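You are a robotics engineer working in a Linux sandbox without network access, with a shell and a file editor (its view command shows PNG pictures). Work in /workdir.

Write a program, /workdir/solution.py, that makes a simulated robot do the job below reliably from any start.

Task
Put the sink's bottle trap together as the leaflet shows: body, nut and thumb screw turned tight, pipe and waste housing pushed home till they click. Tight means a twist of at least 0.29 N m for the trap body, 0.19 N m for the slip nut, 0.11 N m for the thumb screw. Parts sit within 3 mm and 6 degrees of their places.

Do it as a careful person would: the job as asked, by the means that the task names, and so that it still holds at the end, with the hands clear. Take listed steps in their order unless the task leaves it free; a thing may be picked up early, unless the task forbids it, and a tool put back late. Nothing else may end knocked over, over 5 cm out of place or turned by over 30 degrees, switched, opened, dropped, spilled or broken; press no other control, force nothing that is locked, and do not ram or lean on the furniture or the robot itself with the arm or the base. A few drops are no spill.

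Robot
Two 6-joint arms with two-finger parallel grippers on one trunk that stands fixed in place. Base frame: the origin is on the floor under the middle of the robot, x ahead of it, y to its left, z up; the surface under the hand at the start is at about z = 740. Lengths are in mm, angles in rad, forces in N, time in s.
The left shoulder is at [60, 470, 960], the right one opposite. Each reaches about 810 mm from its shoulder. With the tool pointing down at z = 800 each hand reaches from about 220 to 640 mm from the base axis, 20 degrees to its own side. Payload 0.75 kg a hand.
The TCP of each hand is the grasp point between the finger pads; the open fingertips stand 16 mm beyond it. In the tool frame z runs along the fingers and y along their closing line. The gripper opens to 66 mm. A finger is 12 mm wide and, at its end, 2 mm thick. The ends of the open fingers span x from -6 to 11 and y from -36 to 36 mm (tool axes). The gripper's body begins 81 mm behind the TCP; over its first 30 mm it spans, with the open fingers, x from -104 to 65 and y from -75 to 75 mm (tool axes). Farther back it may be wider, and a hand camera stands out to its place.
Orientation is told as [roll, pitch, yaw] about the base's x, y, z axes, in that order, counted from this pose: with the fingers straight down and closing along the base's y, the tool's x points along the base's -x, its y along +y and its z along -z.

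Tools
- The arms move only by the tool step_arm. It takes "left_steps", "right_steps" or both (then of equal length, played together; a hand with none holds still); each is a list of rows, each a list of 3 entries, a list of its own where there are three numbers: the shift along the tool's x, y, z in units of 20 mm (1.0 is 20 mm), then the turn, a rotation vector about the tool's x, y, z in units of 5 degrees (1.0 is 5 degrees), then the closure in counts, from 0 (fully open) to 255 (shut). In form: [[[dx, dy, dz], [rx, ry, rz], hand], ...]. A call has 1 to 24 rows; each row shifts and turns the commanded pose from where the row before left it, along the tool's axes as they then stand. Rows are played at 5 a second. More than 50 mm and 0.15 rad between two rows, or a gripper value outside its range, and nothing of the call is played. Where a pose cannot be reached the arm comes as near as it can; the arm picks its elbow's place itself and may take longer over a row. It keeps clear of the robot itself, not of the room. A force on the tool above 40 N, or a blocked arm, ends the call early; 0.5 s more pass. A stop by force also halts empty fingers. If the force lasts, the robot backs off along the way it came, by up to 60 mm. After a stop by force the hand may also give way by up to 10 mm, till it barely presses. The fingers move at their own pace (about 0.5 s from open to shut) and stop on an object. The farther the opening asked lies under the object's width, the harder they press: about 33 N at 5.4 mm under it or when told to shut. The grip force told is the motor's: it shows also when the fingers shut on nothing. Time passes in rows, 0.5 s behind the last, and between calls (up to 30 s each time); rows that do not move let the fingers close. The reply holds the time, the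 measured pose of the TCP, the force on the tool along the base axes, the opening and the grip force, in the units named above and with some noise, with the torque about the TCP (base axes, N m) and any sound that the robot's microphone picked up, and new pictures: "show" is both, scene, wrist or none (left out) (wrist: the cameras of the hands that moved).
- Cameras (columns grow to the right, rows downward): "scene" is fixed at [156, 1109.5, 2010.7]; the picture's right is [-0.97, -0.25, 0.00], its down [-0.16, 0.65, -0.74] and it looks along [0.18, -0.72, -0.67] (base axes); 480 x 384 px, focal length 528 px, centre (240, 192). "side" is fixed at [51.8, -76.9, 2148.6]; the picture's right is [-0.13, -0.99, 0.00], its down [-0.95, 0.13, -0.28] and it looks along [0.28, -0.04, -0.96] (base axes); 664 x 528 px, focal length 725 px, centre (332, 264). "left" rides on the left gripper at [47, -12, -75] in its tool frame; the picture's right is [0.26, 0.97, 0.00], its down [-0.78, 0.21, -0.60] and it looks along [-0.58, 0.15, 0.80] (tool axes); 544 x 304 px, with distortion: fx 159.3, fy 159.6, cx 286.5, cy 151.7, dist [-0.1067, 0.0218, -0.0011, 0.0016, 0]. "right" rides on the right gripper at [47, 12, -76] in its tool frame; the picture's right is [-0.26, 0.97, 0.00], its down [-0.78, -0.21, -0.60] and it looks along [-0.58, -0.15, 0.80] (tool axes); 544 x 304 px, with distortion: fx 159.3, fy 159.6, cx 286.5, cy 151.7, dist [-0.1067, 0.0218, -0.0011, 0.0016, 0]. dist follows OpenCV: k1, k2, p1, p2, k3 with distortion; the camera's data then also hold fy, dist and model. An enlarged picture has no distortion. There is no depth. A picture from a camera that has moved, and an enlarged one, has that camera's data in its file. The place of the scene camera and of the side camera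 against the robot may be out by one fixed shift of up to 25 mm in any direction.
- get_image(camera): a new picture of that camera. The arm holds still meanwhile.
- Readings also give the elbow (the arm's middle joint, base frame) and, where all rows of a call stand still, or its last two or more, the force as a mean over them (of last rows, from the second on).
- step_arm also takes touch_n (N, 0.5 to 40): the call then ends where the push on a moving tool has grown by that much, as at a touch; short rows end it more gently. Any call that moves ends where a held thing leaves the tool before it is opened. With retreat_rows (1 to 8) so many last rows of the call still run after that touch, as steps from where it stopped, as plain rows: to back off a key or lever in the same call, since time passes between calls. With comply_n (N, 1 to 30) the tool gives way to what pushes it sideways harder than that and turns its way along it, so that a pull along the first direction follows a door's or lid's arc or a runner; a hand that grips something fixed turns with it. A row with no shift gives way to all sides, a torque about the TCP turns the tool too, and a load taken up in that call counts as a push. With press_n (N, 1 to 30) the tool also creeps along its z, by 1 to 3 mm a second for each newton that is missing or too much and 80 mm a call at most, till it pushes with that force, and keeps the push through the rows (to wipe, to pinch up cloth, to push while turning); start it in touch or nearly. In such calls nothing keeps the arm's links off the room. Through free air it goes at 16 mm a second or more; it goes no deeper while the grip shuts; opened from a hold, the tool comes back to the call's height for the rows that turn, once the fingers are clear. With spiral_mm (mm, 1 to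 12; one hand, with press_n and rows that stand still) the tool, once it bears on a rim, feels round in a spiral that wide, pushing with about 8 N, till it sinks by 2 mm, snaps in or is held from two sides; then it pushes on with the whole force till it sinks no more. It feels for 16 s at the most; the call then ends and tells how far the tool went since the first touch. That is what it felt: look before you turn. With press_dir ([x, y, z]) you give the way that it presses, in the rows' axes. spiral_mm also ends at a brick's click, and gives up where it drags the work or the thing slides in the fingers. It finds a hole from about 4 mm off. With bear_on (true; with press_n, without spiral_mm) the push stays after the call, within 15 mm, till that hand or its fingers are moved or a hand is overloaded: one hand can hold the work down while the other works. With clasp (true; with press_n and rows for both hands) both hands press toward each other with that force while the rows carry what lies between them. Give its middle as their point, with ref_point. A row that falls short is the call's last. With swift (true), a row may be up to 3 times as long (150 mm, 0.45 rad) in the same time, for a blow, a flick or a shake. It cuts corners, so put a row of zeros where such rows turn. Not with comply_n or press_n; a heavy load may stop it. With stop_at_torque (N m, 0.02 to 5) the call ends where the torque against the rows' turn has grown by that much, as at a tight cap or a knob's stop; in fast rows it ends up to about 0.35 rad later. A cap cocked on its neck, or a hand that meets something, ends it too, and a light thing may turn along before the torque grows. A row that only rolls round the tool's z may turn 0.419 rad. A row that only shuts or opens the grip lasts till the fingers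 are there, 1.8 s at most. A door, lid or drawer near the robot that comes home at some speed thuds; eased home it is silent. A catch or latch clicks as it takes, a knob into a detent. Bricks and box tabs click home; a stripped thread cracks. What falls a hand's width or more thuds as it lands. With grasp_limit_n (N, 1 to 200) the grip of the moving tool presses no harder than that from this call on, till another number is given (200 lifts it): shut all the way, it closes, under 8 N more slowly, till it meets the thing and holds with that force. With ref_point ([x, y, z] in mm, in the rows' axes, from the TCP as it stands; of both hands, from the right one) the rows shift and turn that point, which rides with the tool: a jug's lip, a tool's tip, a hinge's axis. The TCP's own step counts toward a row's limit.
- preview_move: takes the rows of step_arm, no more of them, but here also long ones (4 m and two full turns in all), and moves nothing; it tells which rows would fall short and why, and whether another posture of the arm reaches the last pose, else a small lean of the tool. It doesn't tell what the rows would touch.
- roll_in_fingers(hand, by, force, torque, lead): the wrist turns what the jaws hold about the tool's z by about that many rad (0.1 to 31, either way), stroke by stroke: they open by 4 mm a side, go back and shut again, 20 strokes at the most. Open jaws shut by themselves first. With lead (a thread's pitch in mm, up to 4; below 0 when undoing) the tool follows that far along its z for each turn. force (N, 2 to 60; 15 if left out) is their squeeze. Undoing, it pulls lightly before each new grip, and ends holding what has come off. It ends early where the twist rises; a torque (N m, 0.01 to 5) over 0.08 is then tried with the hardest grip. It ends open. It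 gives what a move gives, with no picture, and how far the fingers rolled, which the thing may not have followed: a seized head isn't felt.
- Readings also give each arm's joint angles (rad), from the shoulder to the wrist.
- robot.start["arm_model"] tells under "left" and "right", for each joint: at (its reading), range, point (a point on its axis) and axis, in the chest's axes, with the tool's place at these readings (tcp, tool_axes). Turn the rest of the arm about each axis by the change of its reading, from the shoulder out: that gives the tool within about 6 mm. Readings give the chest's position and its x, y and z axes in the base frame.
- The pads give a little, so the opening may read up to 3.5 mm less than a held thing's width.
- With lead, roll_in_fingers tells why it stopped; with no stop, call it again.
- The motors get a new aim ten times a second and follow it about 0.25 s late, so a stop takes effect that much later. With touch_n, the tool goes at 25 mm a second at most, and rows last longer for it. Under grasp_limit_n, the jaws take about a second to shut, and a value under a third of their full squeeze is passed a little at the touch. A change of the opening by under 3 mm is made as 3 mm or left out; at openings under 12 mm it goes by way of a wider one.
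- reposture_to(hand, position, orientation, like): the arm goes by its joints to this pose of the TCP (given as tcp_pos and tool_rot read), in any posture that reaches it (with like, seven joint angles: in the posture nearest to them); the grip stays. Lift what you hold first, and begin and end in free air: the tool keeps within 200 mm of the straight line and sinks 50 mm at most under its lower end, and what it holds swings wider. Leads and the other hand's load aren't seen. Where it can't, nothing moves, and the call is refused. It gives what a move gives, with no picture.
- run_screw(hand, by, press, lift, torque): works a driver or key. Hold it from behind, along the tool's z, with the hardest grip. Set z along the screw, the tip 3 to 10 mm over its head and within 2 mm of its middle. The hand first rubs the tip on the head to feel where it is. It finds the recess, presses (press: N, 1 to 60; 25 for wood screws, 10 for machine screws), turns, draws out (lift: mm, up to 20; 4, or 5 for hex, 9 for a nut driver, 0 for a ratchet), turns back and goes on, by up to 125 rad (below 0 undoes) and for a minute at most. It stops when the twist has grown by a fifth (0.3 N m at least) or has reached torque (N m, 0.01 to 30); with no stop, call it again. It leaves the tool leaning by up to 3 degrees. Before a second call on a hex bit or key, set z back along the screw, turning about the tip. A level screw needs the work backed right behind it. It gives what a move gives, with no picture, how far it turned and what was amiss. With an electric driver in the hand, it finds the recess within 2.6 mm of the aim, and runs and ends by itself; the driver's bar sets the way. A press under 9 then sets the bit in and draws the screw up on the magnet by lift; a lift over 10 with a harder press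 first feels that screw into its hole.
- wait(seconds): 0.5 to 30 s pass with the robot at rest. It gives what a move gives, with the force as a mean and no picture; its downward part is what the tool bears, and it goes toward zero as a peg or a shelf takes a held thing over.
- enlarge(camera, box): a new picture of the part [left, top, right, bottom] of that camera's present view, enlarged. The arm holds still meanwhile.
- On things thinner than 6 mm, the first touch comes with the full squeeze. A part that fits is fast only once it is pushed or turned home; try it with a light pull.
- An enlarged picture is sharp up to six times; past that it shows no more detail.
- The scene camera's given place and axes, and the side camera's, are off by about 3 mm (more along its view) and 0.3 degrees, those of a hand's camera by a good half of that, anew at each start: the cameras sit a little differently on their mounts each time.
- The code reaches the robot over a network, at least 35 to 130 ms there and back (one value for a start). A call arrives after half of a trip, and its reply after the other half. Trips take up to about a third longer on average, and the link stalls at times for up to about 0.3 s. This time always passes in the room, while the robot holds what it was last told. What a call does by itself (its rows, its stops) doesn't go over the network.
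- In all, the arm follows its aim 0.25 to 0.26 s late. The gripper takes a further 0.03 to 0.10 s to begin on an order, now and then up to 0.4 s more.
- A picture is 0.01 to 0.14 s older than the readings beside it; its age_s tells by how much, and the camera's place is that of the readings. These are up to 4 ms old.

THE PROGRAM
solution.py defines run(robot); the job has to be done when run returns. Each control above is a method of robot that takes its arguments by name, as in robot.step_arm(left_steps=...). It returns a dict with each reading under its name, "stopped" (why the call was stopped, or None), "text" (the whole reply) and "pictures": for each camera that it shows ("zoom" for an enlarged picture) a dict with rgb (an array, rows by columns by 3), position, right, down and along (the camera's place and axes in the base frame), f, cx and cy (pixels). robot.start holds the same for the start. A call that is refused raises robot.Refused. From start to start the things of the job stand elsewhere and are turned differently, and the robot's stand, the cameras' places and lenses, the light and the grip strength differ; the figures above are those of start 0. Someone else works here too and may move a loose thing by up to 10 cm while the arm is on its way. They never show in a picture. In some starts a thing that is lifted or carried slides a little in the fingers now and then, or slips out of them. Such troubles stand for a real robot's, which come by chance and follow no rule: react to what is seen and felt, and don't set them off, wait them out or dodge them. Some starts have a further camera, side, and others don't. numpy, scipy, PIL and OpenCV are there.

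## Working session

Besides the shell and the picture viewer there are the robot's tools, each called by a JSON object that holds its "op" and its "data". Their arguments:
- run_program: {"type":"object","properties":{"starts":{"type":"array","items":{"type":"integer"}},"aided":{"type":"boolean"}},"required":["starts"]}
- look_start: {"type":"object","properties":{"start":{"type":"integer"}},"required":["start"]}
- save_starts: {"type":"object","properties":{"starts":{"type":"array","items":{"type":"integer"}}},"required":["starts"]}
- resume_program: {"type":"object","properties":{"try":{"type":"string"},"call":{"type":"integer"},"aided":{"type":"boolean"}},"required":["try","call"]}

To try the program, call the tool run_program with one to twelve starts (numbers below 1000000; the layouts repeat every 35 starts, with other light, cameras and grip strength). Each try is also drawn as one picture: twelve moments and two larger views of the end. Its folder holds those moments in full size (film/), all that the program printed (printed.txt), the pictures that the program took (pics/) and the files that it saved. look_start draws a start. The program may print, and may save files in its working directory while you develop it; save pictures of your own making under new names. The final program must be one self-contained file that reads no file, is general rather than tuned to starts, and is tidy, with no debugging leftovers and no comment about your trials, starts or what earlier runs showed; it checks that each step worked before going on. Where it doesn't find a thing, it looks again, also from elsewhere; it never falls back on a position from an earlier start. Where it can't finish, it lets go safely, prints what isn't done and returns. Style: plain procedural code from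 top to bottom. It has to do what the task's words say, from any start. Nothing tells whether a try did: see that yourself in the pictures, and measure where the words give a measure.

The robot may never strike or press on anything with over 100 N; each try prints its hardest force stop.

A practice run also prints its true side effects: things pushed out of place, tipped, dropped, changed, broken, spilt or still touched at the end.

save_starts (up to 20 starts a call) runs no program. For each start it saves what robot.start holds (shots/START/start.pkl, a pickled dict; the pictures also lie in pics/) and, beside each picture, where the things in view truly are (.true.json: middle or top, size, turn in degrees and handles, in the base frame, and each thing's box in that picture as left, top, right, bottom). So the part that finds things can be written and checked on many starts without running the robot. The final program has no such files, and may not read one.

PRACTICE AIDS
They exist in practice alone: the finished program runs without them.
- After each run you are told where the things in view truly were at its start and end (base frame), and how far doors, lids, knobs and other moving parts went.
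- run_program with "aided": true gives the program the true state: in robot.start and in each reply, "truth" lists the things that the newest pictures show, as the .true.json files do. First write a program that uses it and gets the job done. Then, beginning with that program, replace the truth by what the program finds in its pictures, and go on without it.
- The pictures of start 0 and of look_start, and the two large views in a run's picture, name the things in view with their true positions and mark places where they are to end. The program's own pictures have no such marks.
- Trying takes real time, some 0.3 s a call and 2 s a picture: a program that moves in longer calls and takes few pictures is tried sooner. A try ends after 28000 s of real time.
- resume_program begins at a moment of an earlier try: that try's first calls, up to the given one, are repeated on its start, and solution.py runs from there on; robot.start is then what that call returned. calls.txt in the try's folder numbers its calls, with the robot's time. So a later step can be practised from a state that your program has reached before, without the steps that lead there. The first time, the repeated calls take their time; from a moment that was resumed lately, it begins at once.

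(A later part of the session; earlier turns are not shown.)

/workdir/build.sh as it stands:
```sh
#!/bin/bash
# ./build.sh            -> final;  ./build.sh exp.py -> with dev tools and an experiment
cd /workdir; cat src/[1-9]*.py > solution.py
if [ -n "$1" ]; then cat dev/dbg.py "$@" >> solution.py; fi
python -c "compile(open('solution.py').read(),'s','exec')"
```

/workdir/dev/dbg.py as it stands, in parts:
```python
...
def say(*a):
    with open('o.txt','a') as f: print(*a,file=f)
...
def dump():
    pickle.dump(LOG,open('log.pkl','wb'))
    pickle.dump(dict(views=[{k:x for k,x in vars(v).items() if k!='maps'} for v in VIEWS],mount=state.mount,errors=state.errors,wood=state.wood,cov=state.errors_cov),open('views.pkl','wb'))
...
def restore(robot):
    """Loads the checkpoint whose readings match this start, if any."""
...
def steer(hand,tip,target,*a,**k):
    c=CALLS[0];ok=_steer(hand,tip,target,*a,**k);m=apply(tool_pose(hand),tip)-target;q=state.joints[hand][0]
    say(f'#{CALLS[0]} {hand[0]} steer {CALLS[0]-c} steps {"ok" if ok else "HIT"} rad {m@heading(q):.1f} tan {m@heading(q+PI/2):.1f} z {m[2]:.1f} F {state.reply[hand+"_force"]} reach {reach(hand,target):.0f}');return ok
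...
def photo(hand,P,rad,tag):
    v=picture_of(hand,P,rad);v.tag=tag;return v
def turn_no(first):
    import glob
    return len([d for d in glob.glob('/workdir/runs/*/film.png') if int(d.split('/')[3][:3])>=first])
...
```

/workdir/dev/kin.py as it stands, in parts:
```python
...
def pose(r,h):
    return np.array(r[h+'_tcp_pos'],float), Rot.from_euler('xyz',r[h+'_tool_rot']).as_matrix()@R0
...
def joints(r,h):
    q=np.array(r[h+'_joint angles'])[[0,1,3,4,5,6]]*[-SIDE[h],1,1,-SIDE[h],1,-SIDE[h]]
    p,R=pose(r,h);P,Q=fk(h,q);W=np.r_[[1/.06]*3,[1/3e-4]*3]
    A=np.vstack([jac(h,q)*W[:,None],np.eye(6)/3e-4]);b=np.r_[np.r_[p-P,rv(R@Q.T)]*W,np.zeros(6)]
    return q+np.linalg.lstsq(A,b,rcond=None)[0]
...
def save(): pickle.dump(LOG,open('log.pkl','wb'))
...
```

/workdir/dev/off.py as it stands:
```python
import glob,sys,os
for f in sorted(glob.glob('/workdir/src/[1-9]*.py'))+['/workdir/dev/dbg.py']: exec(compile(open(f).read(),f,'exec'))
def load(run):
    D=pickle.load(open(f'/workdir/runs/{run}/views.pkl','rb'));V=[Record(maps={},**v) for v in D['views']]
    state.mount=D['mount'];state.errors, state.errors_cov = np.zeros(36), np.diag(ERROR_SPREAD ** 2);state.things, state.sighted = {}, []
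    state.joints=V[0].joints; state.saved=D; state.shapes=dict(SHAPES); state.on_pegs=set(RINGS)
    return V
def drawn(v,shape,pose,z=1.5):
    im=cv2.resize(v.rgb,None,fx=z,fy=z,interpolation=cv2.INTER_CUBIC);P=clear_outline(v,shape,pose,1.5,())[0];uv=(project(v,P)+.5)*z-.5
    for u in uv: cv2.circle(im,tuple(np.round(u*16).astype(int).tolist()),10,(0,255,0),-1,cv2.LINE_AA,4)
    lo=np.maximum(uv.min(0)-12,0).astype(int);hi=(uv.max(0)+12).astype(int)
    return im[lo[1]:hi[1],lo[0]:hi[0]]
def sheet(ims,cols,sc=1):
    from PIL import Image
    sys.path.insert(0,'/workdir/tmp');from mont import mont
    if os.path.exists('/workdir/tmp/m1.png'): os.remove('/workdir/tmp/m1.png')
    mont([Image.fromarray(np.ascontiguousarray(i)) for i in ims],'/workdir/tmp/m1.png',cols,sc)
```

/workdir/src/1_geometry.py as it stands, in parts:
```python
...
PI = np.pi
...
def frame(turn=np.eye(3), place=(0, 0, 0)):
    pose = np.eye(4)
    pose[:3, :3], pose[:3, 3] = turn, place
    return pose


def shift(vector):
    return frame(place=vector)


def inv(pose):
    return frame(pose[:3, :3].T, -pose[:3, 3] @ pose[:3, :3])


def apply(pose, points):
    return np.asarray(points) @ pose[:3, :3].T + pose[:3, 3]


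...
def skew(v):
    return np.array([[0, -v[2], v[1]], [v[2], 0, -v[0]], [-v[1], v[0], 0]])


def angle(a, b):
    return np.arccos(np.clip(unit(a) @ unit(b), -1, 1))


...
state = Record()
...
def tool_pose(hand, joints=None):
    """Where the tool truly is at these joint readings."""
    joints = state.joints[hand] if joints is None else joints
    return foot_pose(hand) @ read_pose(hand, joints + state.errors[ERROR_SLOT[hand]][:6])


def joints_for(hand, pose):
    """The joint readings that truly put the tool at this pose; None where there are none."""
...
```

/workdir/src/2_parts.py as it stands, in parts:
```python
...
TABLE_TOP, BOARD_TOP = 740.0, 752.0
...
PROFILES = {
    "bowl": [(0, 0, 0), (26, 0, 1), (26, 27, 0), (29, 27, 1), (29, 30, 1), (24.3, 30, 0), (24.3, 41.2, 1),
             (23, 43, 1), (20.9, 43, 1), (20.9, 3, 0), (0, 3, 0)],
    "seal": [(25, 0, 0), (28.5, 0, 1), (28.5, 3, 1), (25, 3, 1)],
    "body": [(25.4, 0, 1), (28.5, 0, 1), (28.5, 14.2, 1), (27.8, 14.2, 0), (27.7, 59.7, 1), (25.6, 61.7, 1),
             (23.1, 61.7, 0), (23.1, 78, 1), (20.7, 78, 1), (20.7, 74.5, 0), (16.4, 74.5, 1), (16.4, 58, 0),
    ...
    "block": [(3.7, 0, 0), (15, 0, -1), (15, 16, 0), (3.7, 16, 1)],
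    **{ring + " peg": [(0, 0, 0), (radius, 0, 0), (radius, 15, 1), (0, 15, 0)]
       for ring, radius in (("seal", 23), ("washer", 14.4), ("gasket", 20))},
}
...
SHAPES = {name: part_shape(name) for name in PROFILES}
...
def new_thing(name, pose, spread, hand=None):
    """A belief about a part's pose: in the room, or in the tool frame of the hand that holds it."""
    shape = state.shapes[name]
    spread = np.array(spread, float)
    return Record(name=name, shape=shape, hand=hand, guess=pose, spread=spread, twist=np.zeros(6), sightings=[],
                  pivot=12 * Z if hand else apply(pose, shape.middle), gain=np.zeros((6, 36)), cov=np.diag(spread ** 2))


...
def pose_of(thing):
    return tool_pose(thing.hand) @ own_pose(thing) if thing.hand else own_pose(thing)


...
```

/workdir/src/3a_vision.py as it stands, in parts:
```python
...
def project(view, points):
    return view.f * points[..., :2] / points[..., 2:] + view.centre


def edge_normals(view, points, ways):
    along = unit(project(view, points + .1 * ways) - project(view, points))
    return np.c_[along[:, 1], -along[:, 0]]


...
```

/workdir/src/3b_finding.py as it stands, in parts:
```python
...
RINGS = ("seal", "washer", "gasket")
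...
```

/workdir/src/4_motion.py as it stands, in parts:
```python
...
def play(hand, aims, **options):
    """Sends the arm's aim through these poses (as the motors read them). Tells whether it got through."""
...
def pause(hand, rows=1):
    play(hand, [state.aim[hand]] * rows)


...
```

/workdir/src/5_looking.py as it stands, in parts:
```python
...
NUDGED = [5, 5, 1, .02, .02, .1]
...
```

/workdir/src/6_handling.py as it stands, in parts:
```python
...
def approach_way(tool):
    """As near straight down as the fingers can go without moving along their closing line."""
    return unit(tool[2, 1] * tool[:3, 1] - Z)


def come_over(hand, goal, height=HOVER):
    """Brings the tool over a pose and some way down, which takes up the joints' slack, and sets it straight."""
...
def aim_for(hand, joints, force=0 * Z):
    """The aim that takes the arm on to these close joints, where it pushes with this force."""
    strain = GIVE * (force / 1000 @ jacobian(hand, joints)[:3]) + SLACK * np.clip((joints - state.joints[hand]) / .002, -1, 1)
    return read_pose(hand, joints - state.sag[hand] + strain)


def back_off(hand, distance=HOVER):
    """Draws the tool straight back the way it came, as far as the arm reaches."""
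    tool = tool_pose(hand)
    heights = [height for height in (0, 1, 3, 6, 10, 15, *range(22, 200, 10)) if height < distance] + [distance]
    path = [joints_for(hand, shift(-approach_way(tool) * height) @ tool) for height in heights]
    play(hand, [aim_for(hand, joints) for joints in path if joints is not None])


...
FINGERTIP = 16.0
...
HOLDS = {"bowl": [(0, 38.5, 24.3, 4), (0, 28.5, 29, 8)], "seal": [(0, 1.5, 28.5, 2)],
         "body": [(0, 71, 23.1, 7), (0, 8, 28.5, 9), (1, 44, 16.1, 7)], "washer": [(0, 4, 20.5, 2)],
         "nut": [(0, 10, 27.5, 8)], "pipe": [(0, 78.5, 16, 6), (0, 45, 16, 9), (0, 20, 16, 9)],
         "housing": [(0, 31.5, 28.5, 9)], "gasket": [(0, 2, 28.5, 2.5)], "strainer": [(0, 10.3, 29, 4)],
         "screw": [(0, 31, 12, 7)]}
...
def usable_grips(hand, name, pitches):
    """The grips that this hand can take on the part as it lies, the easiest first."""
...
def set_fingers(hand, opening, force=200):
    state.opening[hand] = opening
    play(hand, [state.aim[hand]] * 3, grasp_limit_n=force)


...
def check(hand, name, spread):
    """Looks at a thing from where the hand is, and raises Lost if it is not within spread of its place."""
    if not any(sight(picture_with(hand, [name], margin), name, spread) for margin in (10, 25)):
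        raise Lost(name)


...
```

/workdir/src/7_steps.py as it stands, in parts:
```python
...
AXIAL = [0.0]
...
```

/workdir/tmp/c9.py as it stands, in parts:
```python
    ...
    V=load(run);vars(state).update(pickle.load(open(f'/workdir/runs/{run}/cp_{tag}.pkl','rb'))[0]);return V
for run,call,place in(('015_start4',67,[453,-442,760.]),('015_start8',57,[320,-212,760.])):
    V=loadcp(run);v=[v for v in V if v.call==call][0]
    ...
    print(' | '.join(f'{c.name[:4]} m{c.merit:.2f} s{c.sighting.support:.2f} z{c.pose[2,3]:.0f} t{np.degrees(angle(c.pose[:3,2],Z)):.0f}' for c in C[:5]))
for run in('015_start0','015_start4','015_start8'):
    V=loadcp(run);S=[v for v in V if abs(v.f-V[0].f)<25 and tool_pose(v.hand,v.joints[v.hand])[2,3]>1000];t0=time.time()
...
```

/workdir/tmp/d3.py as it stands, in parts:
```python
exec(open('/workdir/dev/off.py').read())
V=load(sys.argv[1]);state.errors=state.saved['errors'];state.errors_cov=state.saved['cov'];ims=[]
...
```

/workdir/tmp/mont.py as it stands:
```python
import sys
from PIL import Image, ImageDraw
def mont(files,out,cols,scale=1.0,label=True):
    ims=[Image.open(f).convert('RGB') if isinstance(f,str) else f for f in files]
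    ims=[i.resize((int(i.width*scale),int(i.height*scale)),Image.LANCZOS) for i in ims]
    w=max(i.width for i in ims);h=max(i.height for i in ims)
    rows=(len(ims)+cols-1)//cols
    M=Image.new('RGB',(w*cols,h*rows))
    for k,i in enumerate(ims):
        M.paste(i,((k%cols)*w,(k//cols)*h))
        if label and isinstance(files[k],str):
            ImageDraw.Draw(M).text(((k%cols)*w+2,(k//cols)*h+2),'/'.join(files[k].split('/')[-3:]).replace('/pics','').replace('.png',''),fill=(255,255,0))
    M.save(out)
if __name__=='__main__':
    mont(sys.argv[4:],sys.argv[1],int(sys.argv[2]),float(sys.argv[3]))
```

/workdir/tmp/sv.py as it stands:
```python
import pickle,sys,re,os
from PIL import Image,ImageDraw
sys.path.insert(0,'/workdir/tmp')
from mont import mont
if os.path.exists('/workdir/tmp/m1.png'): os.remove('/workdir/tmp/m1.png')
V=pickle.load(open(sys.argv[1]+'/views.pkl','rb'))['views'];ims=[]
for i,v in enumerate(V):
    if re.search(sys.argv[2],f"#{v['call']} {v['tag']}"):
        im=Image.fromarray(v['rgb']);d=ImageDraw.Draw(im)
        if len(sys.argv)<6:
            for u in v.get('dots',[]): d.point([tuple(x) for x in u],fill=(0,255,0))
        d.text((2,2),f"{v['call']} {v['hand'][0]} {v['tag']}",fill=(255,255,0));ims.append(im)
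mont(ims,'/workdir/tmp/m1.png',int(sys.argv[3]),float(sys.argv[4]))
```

```bash
cd /workdir; cat runs/02[6-9]_start0/o.txt | grep -v -e sight -e restored -e '!!' | cut -c1-170
```

```text
#151 r steer 10 steps ok rad -0.3 tan -0.2 z 0.4 F [1.8, 0.4, 3.4] reach 385
== gasket bite 7.9 force 200 yaw 0 (56.0, 30.0) [(56.0, 29.9), (56.0, 30.4), (56.0, 30.3)] s0.80 mid [ 0.7 -0.9  8.4] ax [ 0. -1.]
    [2.  2.1 5.6] (43.8, 1.6) s0.53 mid [-0.6 -0.1 21.8] ax [23. -7.]
#174 r steer 8 steps ok rad -0.9 tan 0.8 z -0.5 F [-1.9, -2.5, 2.1] reach 563
== seal bite 8.2 force 200 yaw 0 (56.0, 29.8) [(56.0, 30.6), (56.0, 29.6), (56.0, 29.7)] s0.73 mid [-0.  -0.9  7.6] ax [-0.  1.]
    [-0.  -0.1 -0. ] (56.0, 30.3) s0.73 mid [-0.  -0.9  7.6] ax [-0.  1.]
    [-1.7  0.8  3.6] (47.0, 9.9) s0.72 mid [-4.9 -3.9 20.5] ax [ 19. -14.]
#151 r steer 10 steps ok rad -0.4 tan 0.0 z -0.2 F [1.9, -0.2, 2.6] reach 385
== gasket bite 5.3 force 200 yaw 0 (56.0, 30.4) [(56.0, 29.9), (56.0, 30.2), (56.0, 30.4)] s0.80 mid [ 0.5 -0.8 10.9] ax [ 0. -1.]
    [3.  2.6 6.8] (45.5, 0.3) s0.79 mid [ 1.  -4.4 21.9] ax [ 7. -9.]
#174 r steer 9 steps ok rad -1.4 tan 0.5 z -1.5 F [-3.5, -5.0, 2.7] reach 563
== seal bite 8.0 force 200 yaw 0 (56.0, 29.9) [(56.0, 31.0), (56.0, 30.4), (56.0, 29.7)] s0.74 mid [-0.8 -0.8  7.4] ax [-0. -0.]
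    [-0.5 -0.6  0.1] (56.0, 30.1) s0.73 mid [-0.8 -0.8  7.4] ax [-0. -0.]
    [-2.5  0.9  3. ] (46.2, 10.5) s0.72 mid [-6.4 -4.1 21. ] ax [ 21. -13.]
#151 r steer 10 steps ok rad -0.9 tan -0.1 z -0.7 F [1.3, 0.1, 3.3] reach 385
== gasket bite 8.6 force 12 yaw 11 (55.5, 10.0) [(55.5, 9.2), (55.5, 10.0), (55.5, 9.9)] s0.80 mid [ 0.9 -0.7  7.7] ax [ 1. -0.]
    [-0.  -0.   0.2] (55.5, 9.5) s0.80 mid [ 0.9 -0.7  7.8] ax [ 1. -0.]
    [-1.1  0.   5.1] (52.0, 22.3) s0.83 mid [ 0.2 -1.2 14.3] ax [5. 3.]
    [-0.3  0.   8.5] (45.0, 0.1) s0.71 mid [-2.6 -3.6 25.1] ax [ 18. -16.]
#179 r steer 9 steps ok rad -0.9 tan 1.2 z -1.6 F [-2.5, -3.4, 3.0] reach 563
== seal bite 11.0 force 12 yaw 11 (54.0, 9.9) [(54.0, 9.7), (54.0, 10.2), (54.0, 9.8)] s0.74 mid [-1.3 -0.8  4.9] ax [ 1. -0.]
    [-0.5 -0.2 -0.1] (54.0, 9.3) s0.75 mid [-1.3 -0.8  5. ] ax [ 1. -0.]
    [-0.9 -0.5  3.7] (49.0, 1.2) s0.73 mid [-4.9 -2.6 12.8] ax [11. -5.]
    [-1.3  0.9  4.1] (45.8, 3.6) s0.72 mid [-6.1 -3.4 15.6] ax [15. -9.]
    [-1.7  0.7  9.4] (46.0, 4.0) s0.69 mid [-6.3 -3.5 15.6] ax [15. -9.]
    [ 0.1 -1.2 15.3] (44.8, 0.5) s0.70 mid [-6.7 -3.3 13.9] ax [ 13. -13.]
#151 r steer 10 steps ok rad -0.3 tan -0.4 z 0.4 F [2.5, 0.0, 2.1] reach 385
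== gasket bite 3.1 force 5 yaw 0 (56.8, 4.1) [(56.8, 3.6), (56.8, 3.9), (56.8, 4.1)] s0.81 mid [-1.  -0.6 13.4] ax [ 0. -0.]
    [1.4 1.2 4. ] (52.5, 0.3) s0.75 mid [-2.9 -2.  21.5] ax [ 7. -6.]
    [-1.6  2.8  5.1] (44.8, 0.1) s0.81 mid [ 3.  -6.5 17.4] ax [ 1. -3.]
#176 r steer 9 steps ok rad -1.1 tan 0.9 z 0.1 F [-1.5, -3.5, 3.5] reach 563
== seal bite 1.7 force 5 yaw 0 (56.8, 3.2) [(56.8, 3.3), (56.8, 3.5), (56.8, 3.7)] s0.80 mid [ 0.1 -0.6 14.2] ax [1. 0.]
    [2.8 3.9 8.8] (46.0, 0.2) s0.82 mid [ 1.  -1.6 23.3] ax [-9.  9.]
```

```bash
cd /workdir; python tmp/sv.py runs/028_start0 'closed|up' 4 .65 raw; cp tmp/m1.png tmp/m2.png; python tmp/sv.py runs/026_start0 'up' 4 .65 raw
```

```text
(no output)
```

View /workdir/tmp/m2.png

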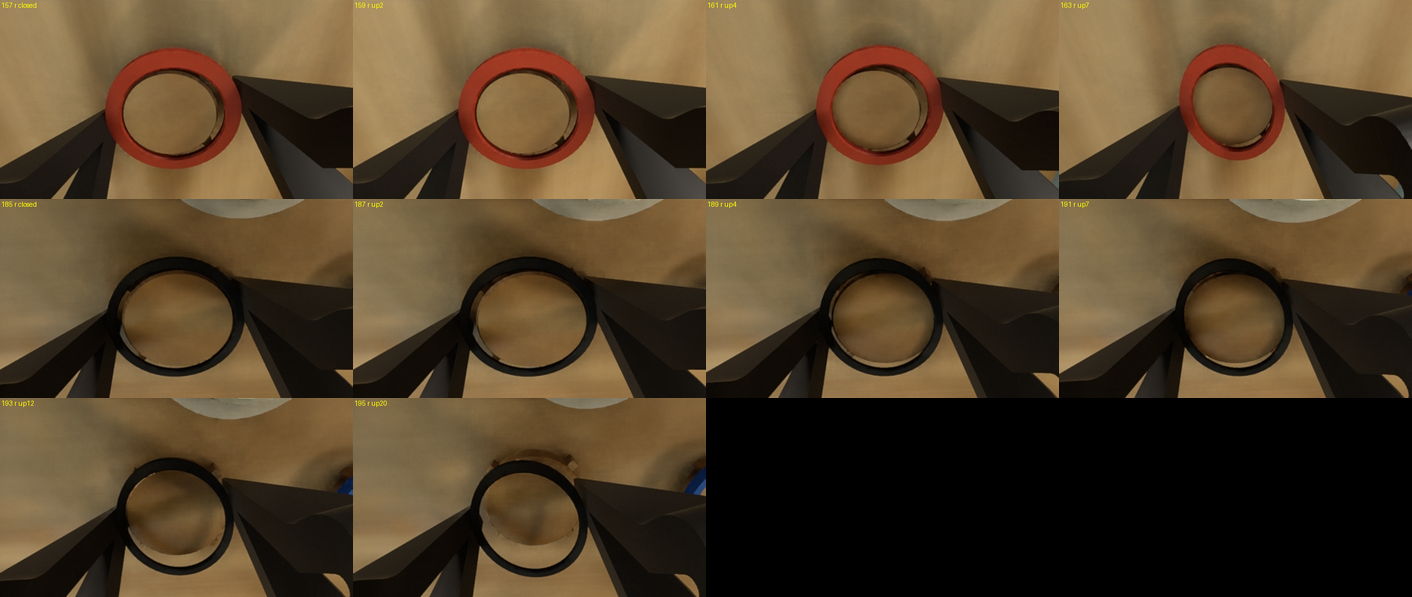

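View /workdir/tmp/m1.png

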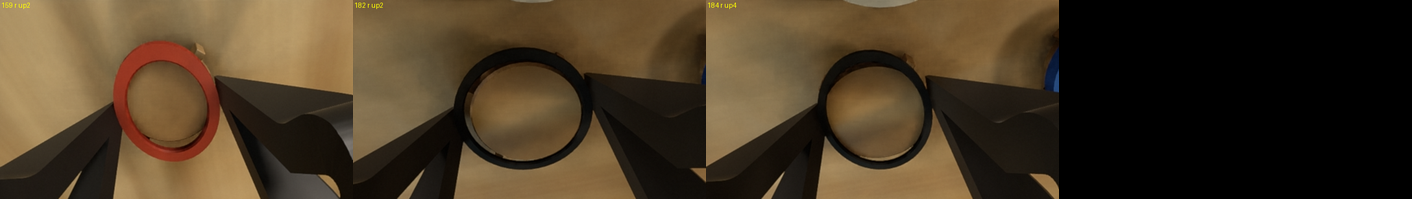

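```bash
cd /workdir; export OMP_NUM_THREADS=1; cat > tmp/d4.py <<'E'
exec(open('/workdir/dev/off.py').read())
ims=[]
for run in ('015_start0','015_start4'):
  V=load(run)
  d,c,T=pickle.load(open(glob.glob(f'/workdir/runs/{run}/cp_*.pkl')[0],'rb'));vars(state).update(d)
  for name in RINGS:
    th=state.things[name];ri=PROFILES[name][0][0];H=SHAPES[name].height
    R=np.arange(ri-3.5,ri-.4,.1);Hs=np.arange(-3,9,.2);S=np.zeros((len(R),len(Hs)))
    for s in th.sightings:
        v=next(v for v in V if v.hand==s.hand and np.allclose(v.joints[v.hand],s.joints[v.hand]))
        im=cv2.GaussianBlur(v.rgb.astype(np.float32),(0,0),.6);yaw=np.arange(200)*PI/100;out=np.c_[np.cos(yaw),np.sin(yaw),0*yaw]
        for i,r in enumerate(R):
            for j,h in enumerate(Hs):
                P=apply(s.pose,r*out+h*Z);u=project(v,P);n=edge_normals(v,P,out@skew(-Z)@s.pose[:3,:3].T)
                f=lambda a:cv2.remap(im,*(a.T[:,:,None].astype(np.float32)),cv2.INTER_LINEAR)[:,0]
                n*=np.sign(((u-u.mean(0))*n).sum(1))[:,None]
                S[i,j]+=np.clip((f(u-.7*n)-f(u+.7*n))[:,1],0,12).mean()
        if run[-1]=='0' and len(ims)<6 and angle(s.pose[:3,2],-s.pose[:3,3])>(.8 if name!='seal' else .5):
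            u=project(v,s.pose[:3,3]).astype(int);ims.append(cv2.resize(v.rgb[max(0,u[1]-110):u[1]+110,max(0,u[0]-130):u[0]+130],None,fx=1.7,fy=1.7,interpolation=cv2.INTER_CUBIC))
    i,j=np.unravel_index(S.argmax(),S.shape);print(run,name,'ring ri',ri,'h',H,'peg r %.1f top %.1f'%(R[i],Hs[j]),len(th.sightings),S.max()/len(th.sightings))
sheet(ims,3,1)
E
timeout 500 python tmp/d4.py
```

```text
015_start0 seal ring ri 25 h 3.0 peg r 22.5 top 2.6 2 11.88568925857544
015_start0 washer ring ri 16.4 h 6.0 peg r 14.3 top 2.8 7 11.626848084586006
015_start0 gasket ring ri 22 h 4.0 peg r 19.8 top 3.0 7 11.998712267194476
015_start4 seal ring ri 25 h 3.0 peg r 22.5 top 2.6 2 11.927420616149902
015_start4 washer ring ri 16.4 h 6.0 peg r 14.3 top 2.8 7 11.679797853742327
015_start4 gasket ring ri 22 h 4.0 peg r 19.8 top 2.6 7 11.981722286769322
```

View /workdir/tmp/m1.png

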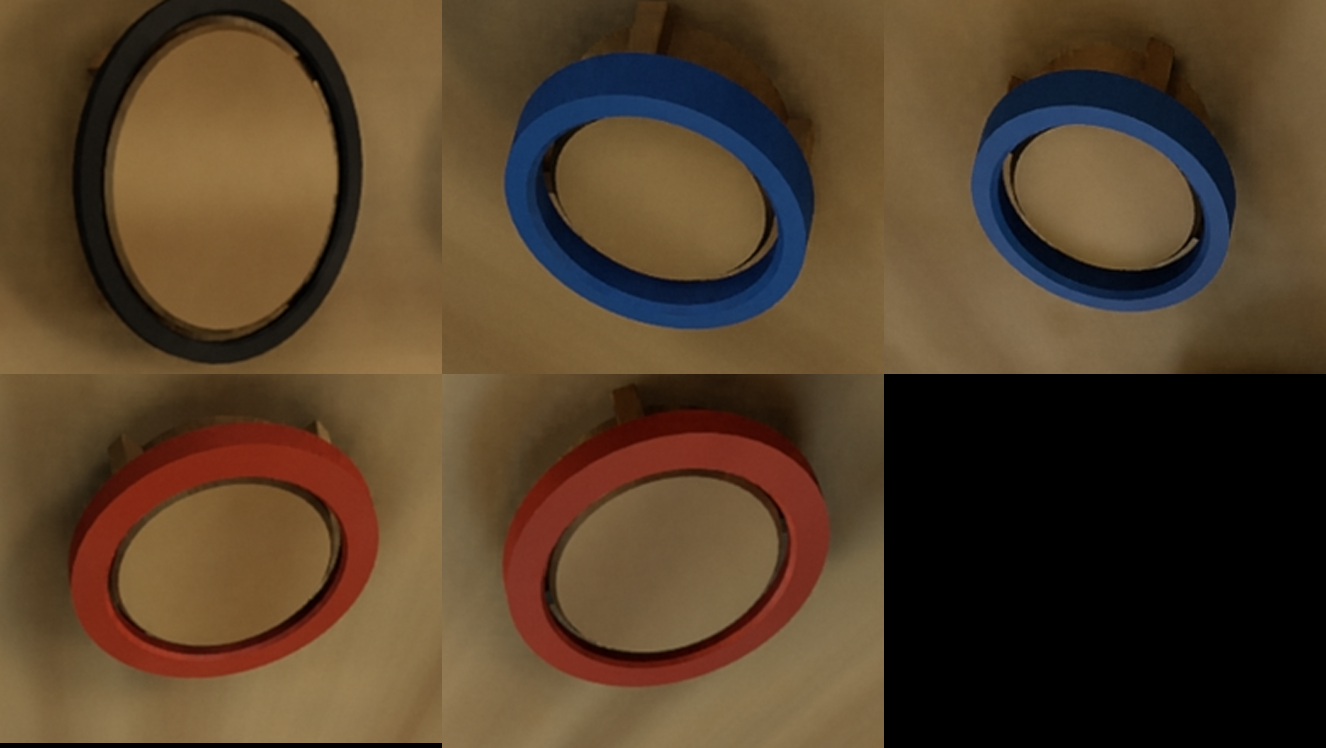

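```bash
cd /workdir; python - <<'E'
p='src/2_parts.py';s=open(p).read()
s=s.replace('''[(0, 0, 0), (radius, 0, 0), (radius, 15, 1), (0, 15, 0)]
       for ring, radius in (("seal", 23), ("washer", 14.4), ("gasket", 20))},''','''[(0, 0, 0), (radius, 0, 0), (radius, 12, 0), (radius - 1, 13, 1), (0, 13, 0)]
       for ring, radius in (("seal", 23.6), ("washer", 15.3), ("gasket", 20.8))},''')
open(p,'w').write(s)
E
cat > dev/e3.py <<'E'
def trial(hand,name,bite,force,ask,steps):
    p,h,r,_=HOLDS[name][0];state.holds[name]=[(p,h,r,bite)]
    grip=usable_grips(hand,name,AXIAL)[0];pad=Z*(FINGERTIP-bite);state.opening[hand]=grip.opening
    come_over(hand, pose_of(state.things[name]) @ grip.pose)
    check(hand, name, NUDGED)
    goal = pose_of(state.things[name]) @ grip.pose
    steer(hand, pad, apply(goal, pad)+Z*.5, approach_way(goal))
    W=lambda:(state.width[hand],state.reply[hand+'_grip_force'])
    WW=lambda n:[pause(hand) and W() for _ in range(n)]
    set_fingers(hand,ask,3)
    if force>3: set_fingers(hand,ask,force)
    T=tool_pose(hand);say('==',name,'bite',(apply(goal,pad)-apply(T,Z*FINGERTIP))[2].round(1),'force',force,ask,W())
    for k in (4,8,14,20):
        ok=play(hand,[aim_for(hand,joints_for(hand,shift(Z*k)@T))]);say('   ',ok,(tool_pose(hand)-T)[:3,3].round(1),W(),WW(3))
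        if k in(8,20): photo(hand,apply(tool_pose(hand),pad),45,f'up{k} {name}')
    for a in steps:
        set_fingers(hand,a,force);say('   ask',a,W(),WW(4));photo(hand,apply(tool_pose(hand),pad),45,f'up ask{a}')
    back_off(hand)
def run(robot):
    try:
        restore(robot);state.holds=dict(HOLDS)
        a=[(7,9,0,(45,51)),(7,9,54.3,(54.3,54.3))][turn_no(30)]
        trial('right','gasket',*a);set_fingers('right',66);trial('right','seal',*a)
    except Exception: say(traceback.format_exc());print('EXC')
    finally: dump()
E
./build.sh dev/e3.py
```

```text
(no output)
```

{"op": "resume_program", "data": {"try": "017_start0", "call": 137}}

```text
start 0: the program ran to its end; ended at 337 s after 94 calls; force stops 0; side effects: none; picture: runs/030_start0/film.png
truly, at the start (base frame, mm): trap bowl middle [441.0, -137.0, 773.0], turned -108.0 degrees; bowl seal middle [396.0, -16.0, 763.0], turned -90.0 degrees; pipe washer middle [396.0, 74.0, 765.0], turned -90.0 degrees; waste gasket middle [397.0, -276.0, 764.0], turned -90.0 degrees; waste strainer middle [350.0, -445.0, 758.0], turned -138.0 degrees; trap body middle [540.0, -26.0, 777.0], turned 26.0 degrees; slip nut middle [563.0, 165.0, 761.0], turned 123.0 degrees; inlet pipe middle [547.0, -156.0, 770.0], turned 149.0 degrees; waste housing middle [552.0, -381.0, 771.0], turned 104.0 degrees; thumb screw middle [532.0, -473.0, 764.0], turned -20.0 degrees; trap board middle [456.0, -146.0, 754.0], turned -90.0 degrees
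truly, at the end (base frame, mm): trap bowl middle [325.0, 3.0, 773.0], turned -128.0 degrees; bowl seal middle [397.0, -16.0, 763.0], turned -90.0 degrees; pipe washer middle [396.0, 74.0, 765.0], turned -90.0 degrees; waste gasket middle [398.0, -277.0, 764.0], turned -96.0 degrees; waste strainer middle [350.0, -445.0, 758.0], turned -138.0 degrees; trap body middle [541.0, -25.0, 777.0], turned 26.0 degrees; slip nut middle [563.0, 165.0, 761.0], turned 123.0 degrees; inlet pipe middle [547.0, -156.0, 770.0], turned 149.0 degrees; waste housing middle [552.0, -381.0, 771.0], turned 104.0 degrees; thumb screw middle [533.0, -472.0, 764.0], turned -20.0 degrees; trap board middle [456.0, -146.0, 754.0], turned -90.0 degrees; trap leaflet middle [819.0, 33.0, 873.0], turned -102.0 degrees
```

{"op": "resume_program", "data": {"try": "017_start0", "call": 137}}

```text
start 0: the program ran to its end; ended at 334 s after 94 calls; force stops 0; side effects: none; picture: runs/031_start0/film.png
truly, at the start (base frame, mm): trap bowl middle [441.0, -137.0, 773.0], turned -108.0 degrees; bowl seal middle [396.0, -16.0, 763.0], turned -90.0 degrees; pipe washer middle [396.0, 74.0, 765.0], turned -90.0 degrees; waste gasket middle [397.0, -276.0, 764.0], turned -90.0 degrees; waste strainer middle [350.0, -445.0, 758.0], turned -138.0 degrees; trap body middle [540.0, -26.0, 777.0], turned 26.0 degrees; slip nut middle [563.0, 165.0, 761.0], turned 123.0 degrees; inlet pipe middle [547.0, -156.0, 770.0], turned 149.0 degrees; waste housing middle [552.0, -381.0, 771.0], turned 104.0 degrees; thumb screw middle [532.0, -473.0, 764.0], turned -20.0 degrees; trap board middle [456.0, -146.0, 754.0], turned -90.0 degrees
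truly, at the end (base frame, mm): trap bowl middle [325.0, 3.0, 773.0], turned -128.0 degrees; bowl seal middle [400.0, -13.0, 762.0], turned -90.0 degrees; pipe washer middle [396.0, 73.0, 765.0], turned -90.0 degrees; waste gasket middle [396.0, -279.0, 765.0], turned -89.0 degrees; waste strainer middle [350.0, -445.0, 758.0], turned -138.0 degrees; trap body middle [541.0, -25.0, 777.0], turned 26.0 degrees; slip nut middle [563.0, 165.0, 761.0], turned 123.0 degrees; inlet pipe middle [547.0, -156.0, 770.0], turned 149.0 degrees; waste housing middle [552.0, -381.0, 771.0], turned 104.0 degrees; thumb screw middle [533.0, -472.0, 764.0], turned -19.0 degrees; trap board middle [456.0, -146.0, 754.0], turned -90.0 degrees; trap leaflet middle [819.0, 33.0, 873.0], turned -102.0 degrees
```

```bash
cd /workdir; cat runs/03[01]_start0/o.txt | grep -v -e sight -e restored -e '!!' -e steer | cut -c1-170; python tmp/sv.py runs/030_start0 'up' 4 .6 raw; cp tmp/m1.png tmp/m2.png; python tmp/sv.py runs/031_start0 'up' 4 .6 raw; python -c "
from PIL import Image
a,b=Image.open('tmp/m2.png'),Image.open('tmp/m1.png');c=Image.new('RGB',(a.width,a.height+b.height));c.paste(a);c.paste(b,(0,a.height));c.save('tmp/m1.png')"
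```

```text
== gasket bite 6.4 force 9 0 (55.5, 8.6)
    True [-0.5 -0.4  5.6] (53.0, 6.9) [None, None, None]
    True [-0.8 -1.1  7.2] (54.2, 8.3) [None, None, None]
    True [ 0.6 -0.6 15.4] (29.8, 6.1) [None, None, None]
    True [ 0.6 -0.3 20.8] (29.8, 6.3) [None, None, None]
   ask 45 (44.8, 0.1) [None, None, None, None]
   ask 51 (50.8, 0.2) [None, None, None, None]
== seal bite 7.8 force 9 0 (56.5, 8.2)
    True [-0.3 -0.6  0.1] (56.5, 9.0) [None, None, None]
    True [ 0.2 -0.8  5.7] (56.5, 9.8) [None, None, None]
    False [ 0.9  1.5 21.2] (36.5, 0.1) [None, None, None]
    True [ 0.  -0.6 19.3] (0.0, 0.0) [None, None, None]
   ask 45 (44.5, 0.1) [None, None, None, None]
   ask 51 (50.5, 0.1) [None, None, None, None]
== gasket bite 7.3 force 9 54.3 (55.8, 5.9)
    False [-0.6 -0.1  2.7] (55.5, 5.7) [None, None, None]
    False [-0.3 -0.5  8.2] (54.8, 2.1) [None, None, None]
    False [-1.3 -0.4 13.1] (54.0, 0.0) [None, None, None]
    True [-1.3 -0.8 18.4] (54.0, 0.1) [None, None, None]
   ask 54.3 (54.0, 0.1) [None, None, None, None]
   ask 54.3 (54.0, 0.1) [None, None, None, None]
== seal bite 9.3 force 9 54.3 (56.2, 8.9)
    True [-0.1 -0.2  0.5] (56.2, 8.6) [None, None, None]
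    False [ 4.1  5.  20. ] (54.2, 0.1) [None, None, None]
    True [ 0.6  2.6 15.2] (54.2, 0.1) [None, None, None]
    True [ 2.1  1.9 28.7] (54.2, 0.1) [None, None, None]
   ask 54.3 (54.2, 0.0) [None, None, None, None]
   ask 54.3 (54.2, 0.0) [None, None, None, None]
```

View /workdir/tmp/m1.png

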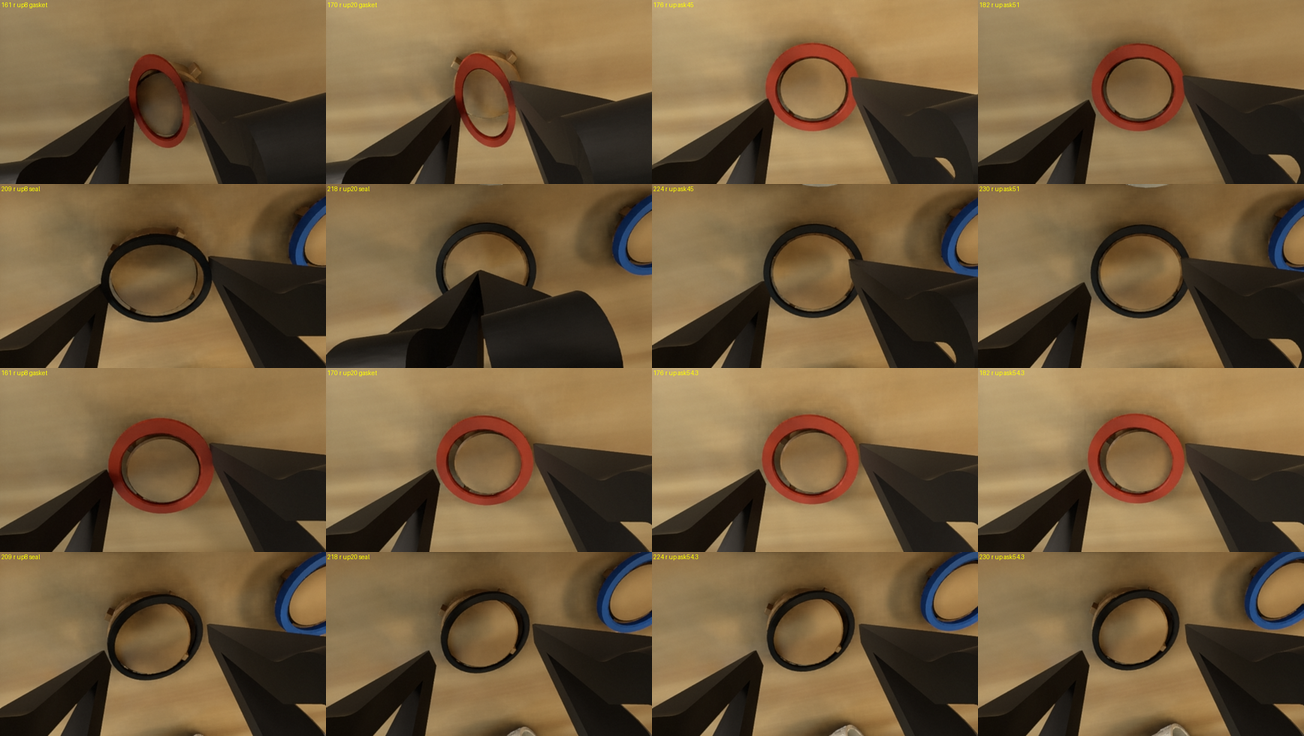

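```bash
cd /workdir; cat > dev/e3.py <<'E'
def trial(hand,name,bite,force,spot):
    p,h,r,_=HOLDS[name][0];state.holds[name]=[(p,h,r,bite)]
    grip=usable_grips(hand,name,AXIAL)[0];pad=Z*(FINGERTIP-bite);state.opening[hand]=grip.opening
    come_over(hand, pose_of(state.things[name]) @ grip.pose)
    check(hand, name, NUDGED)
    goal = pose_of(state.things[name]) @ grip.pose
    steer(hand, pad, apply(goal, pad)+Z*.5, approach_way(goal))
    W=lambda:(state.width[hand],state.reply[hand+'_grip_force'])
    WW=lambda n:[pause(hand) or W() for _ in range(n)]
    set_fingers(hand,50,3);set_fingers(hand,0,force)
    T=tool_pose(hand);say('==',name,'bite',(apply(goal,pad)-apply(T,Z*FINGERTIP))[2].round(1),'force',force,W())
    back_off(hand,30);say(W(),WW(2));photo(hand,apply(tool_pose(hand),pad),45,f'up {name}')
    goal=frame(T[:3,:3],np.r_[spot,BOARD_TOP+FINGERTIP]);come_over(hand,goal);photo(hand,apply(tool_pose(hand),pad),45,f'up over')
    steer(hand,0*Z,goal[:3,3]+Z);set_fingers(hand,66);pause(hand,5);photo(hand,apply(tool_pose(hand),pad),45,f'up open');back_off(hand)
    state.things[name]=new_thing(name,shift(np.r_[spot,BOARD_TOP]),NUDGED);check(hand,name,NUDGED)
    wall=(PROFILES[name][0][0]+PROFILES[name][1][0])/2;state.opening[hand]=18
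    G=lambda:frame(T[:3,:3],pose_of(state.things[name])[:3,3])@shift([-1,wall,-FINGERTIP])
    come_over(hand,G());check(hand,name,NUDGED);steer(hand,0*Z,G()[:3,3]-3*Z,bear=2.5)
    set_fingers(hand,0,200);say('wall',W())
    state.things[name] = new_thing(name, inv(tool_pose(hand)) @ pose_of(state.things[name]), [2,2,3,.1,.1,.1], hand)
    back_off(hand,30)
    for k in range(3):
        check(hand,name,[2,2,3,.1,.1,.1]);say(W());pause(hand,24)
    steer(hand,0*Z,tool_pose(hand)[:3,3]-32*Z,bear=2.5);set_fingers(hand,18);back_off(hand);del state.things[name]
def run(robot):
    try:
        restore(robot);state.holds=dict(HOLDS)
        trial('right','gasket',7,200,(340,-190));set_fingers('right',66);trial('right','seal',7,200,(340,-100))
    except Exception: say(traceback.format_exc());print('EXC')
    finally: dump()
E
./build.sh dev/e3.py
```

```text
(no output)
```

{"op": "resume_program", "data": {"try": "017_start0", "call": 137}}

```text
start 0: the program ran to its end; ended at 350 s after 86 calls; force stops 0; side effects: tp screw on the floor; trap board is still touched; tp seal is still touched; picture: runs/032_start0/film.png
truly, at the start (base frame, mm): trap bowl middle [441.0, -137.0, 773.0], turned -108.0 degrees; bowl seal middle [396.0, -16.0, 763.0], turned -90.0 degrees; pipe washer middle [396.0, 74.0, 765.0], turned -90.0 degrees; waste gasket middle [397.0, -276.0, 764.0], turned -90.0 degrees; waste strainer middle [350.0, -445.0, 758.0], turned -138.0 degrees; trap body middle [540.0, -26.0, 777.0], turned 26.0 degrees; slip nut middle [563.0, 165.0, 761.0], turned 123.0 degrees; inlet pipe middle [547.0, -156.0, 770.0], turned 149.0 degrees; waste housing middle [552.0, -381.0, 771.0], turned 104.0 degrees; thumb screw middle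 [532.0, -473.0, 764.0], turned -20.0 degrees; trap board middle [456.0, -146.0, 754.0], turned -90.0 degrees
truly, at the end (base frame, mm): trap bowl middle [309.0, -4.0, 774.0], turned -128.0 degrees; bowl seal middle [381.0, -23.0, 766.0], turned -91.0 degrees; pipe washer middle [381.0, 67.0, 765.0], turned -90.0 degrees; waste gasket middle [345.0, -186.0, 754.0], turned -95.0 degrees; waste strainer middle [336.0, -451.0, 758.0], turned -138.0 degrees; trap body middle [526.0, -31.0, 777.0], turned 26.0 degrees; slip nut middle [547.0, 159.0, 762.0], turned 124.0 degrees; inlet pipe middle [697.0, -757.0, 756.0], turned -116.0 degrees; waste housing middle [538.0, -387.0, 772.0], turned 104.0 degrees; thumb screw middle [872.0, -758.0, 9.0], turned 45.0 degrees; trap board middle [442.0, -153.0, 754.0], turned -90.0 degrees; trap leaflet middle [819.0, 33.0, 873.0], turned -102.0 degrees
EXC
```

```bash
cd /workdir; cat runs/032_start0/o.txt | grep -v -e restored | cut -c1-170; python tmp/sv.py runs/032_start0 '.' 5 .5
```

```text
#141 r sight ok s0.83 h1.00 x0 s0.83 h1.00 x0 gasket at [ 393.6 -277.9  762. ] tilt 0.4
#151 r steer 10 steps ok rad -1.2 tan 0.3 z -0.6 F [-0.7, -0.2, 2.8] reach 386
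== gasket bite 7.2 force 200 (55.0, 30.1)
(40.5, 33.0) [(40.5, 33.0), (40.5, 33.2)]
   !! 159 step_arm None ['heard: thud, thud']
#172 r steer 10 steps ok rad 0.0 tan -0.4 z -0.1 F [0.7, 1.2, 5.8] reach 396
#177 r sight ok s0.84 h1.00 x0 s0.84 h1.00 x0 gasket at [ 341.8 -191.   752. ] tilt 0.5
#181 r sight ok s0.83 h0.85 x3 s0.83 h0.85 x0 gasket at [ 341.7 -191.   751.6] tilt 0.6
#190 r steer 9 steps HIT rad 0.4 tan 0.6 z 3.7 F [0.9, 1.4, 7.4] reach 413
wall (5.8, 33.0)
#193 r sight ok s0.81 h0.58 x1 s0.81 h0.58 x1 gasket at [ 343.1 -191.   785.2] tilt 1.3 in hand [  4.  -26.2  17.4] axis [ -0.8   1.9 -57.3]
(5.8, 33.0)
#195 r sight ok s0.81 h0.58 x0 s0.81 h0.58 x0 gasket at [ 343.6 -189.7  786.6] tilt 1.3 in hand [  3.9 -26.3  17.5] axis [ -0.9   2.  -57.3]
(5.8, 33.1)
#197 r sight ok s0.81 h0.58 x0 s0.81 h0.58 x0 gasket at [ 344.3 -188.9  787.6] tilt 1.3 in hand [  3.9 -26.3  17.6] axis [ -0.9   2.1 -57.3]
(5.8, 33.4)
#199 r steer 1 steps HIT rad 6.4 tan 0.0 z 36.4 F [3.7, 2.8, 0.0] reach 419
#207 r sight ok new s0.32 h0.93 x7 s0.83 h0.81 x2 seal at [389.3 -19.7 761.7] tilt 0.9
#216 r steer 9 steps ok rad -0.6 tan 0.5 z 0.6 F [0.0, -0.6, 2.3] reach 559
== seal bite 8.2 force 200 (55.0, 30.5)
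(46.0, 33.1) [(46.0, 32.7), (46.0, 33.1)]
Traceback (most recent call last):
  File "solution.py", line 1539, in run
    trial('right','gasket',7,200,(340,-190));set_fingers('right',66);trial('right','seal',7,200,(340,-100))
                                                                     ~~~~~^^^^^^^^^^^^^^^^^^^^^^^^^^^^^^^^^
  File "solution.py", line 1524, in trial
    goal=frame(T[:3,:3],np.r_[spot,BOARD_TOP+FINGERTIP]);come_over(hand,goal);photo(hand,apply(tool_pose(hand),pad),45,f'up over')
                                                         ~~~~~~~~~^^^^^^^^^^^
  File "solution.py", line 1153, in come_over
    travel(hand, joints)
    ~~~~~~^^^^^^^^^^^^^^
  File "solution.py", line 900, in travel
    if not play(hand, [read_pose(hand, state.joints[hand])] + aims + aims[-1:]):
           ~~~~^^^^^^^^^^^^^^^^^^^^^^^^^^^^^^^^^^^^^^^^^^^^^^^^^^^^^^^^^^^^^^^^
  File "solution.py", line 837, in play
    note(state.robot.step_arm(**{hand + "_steps": rows[first:first + 24]}, **options))
         ~~~~~~~~~~~~~~~~~~~~^^^^^^^^^^^^^^^^^^^^^^^^^^^^^^^^^^^^^^^^^^^^^^^^^^^^^^^^
  File "solution.py", line 1429, in f
    r=getattr(s.r,n)(**k); s.eat(r)
Refused: row 1 steps farther than a row can; nothing moved
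```

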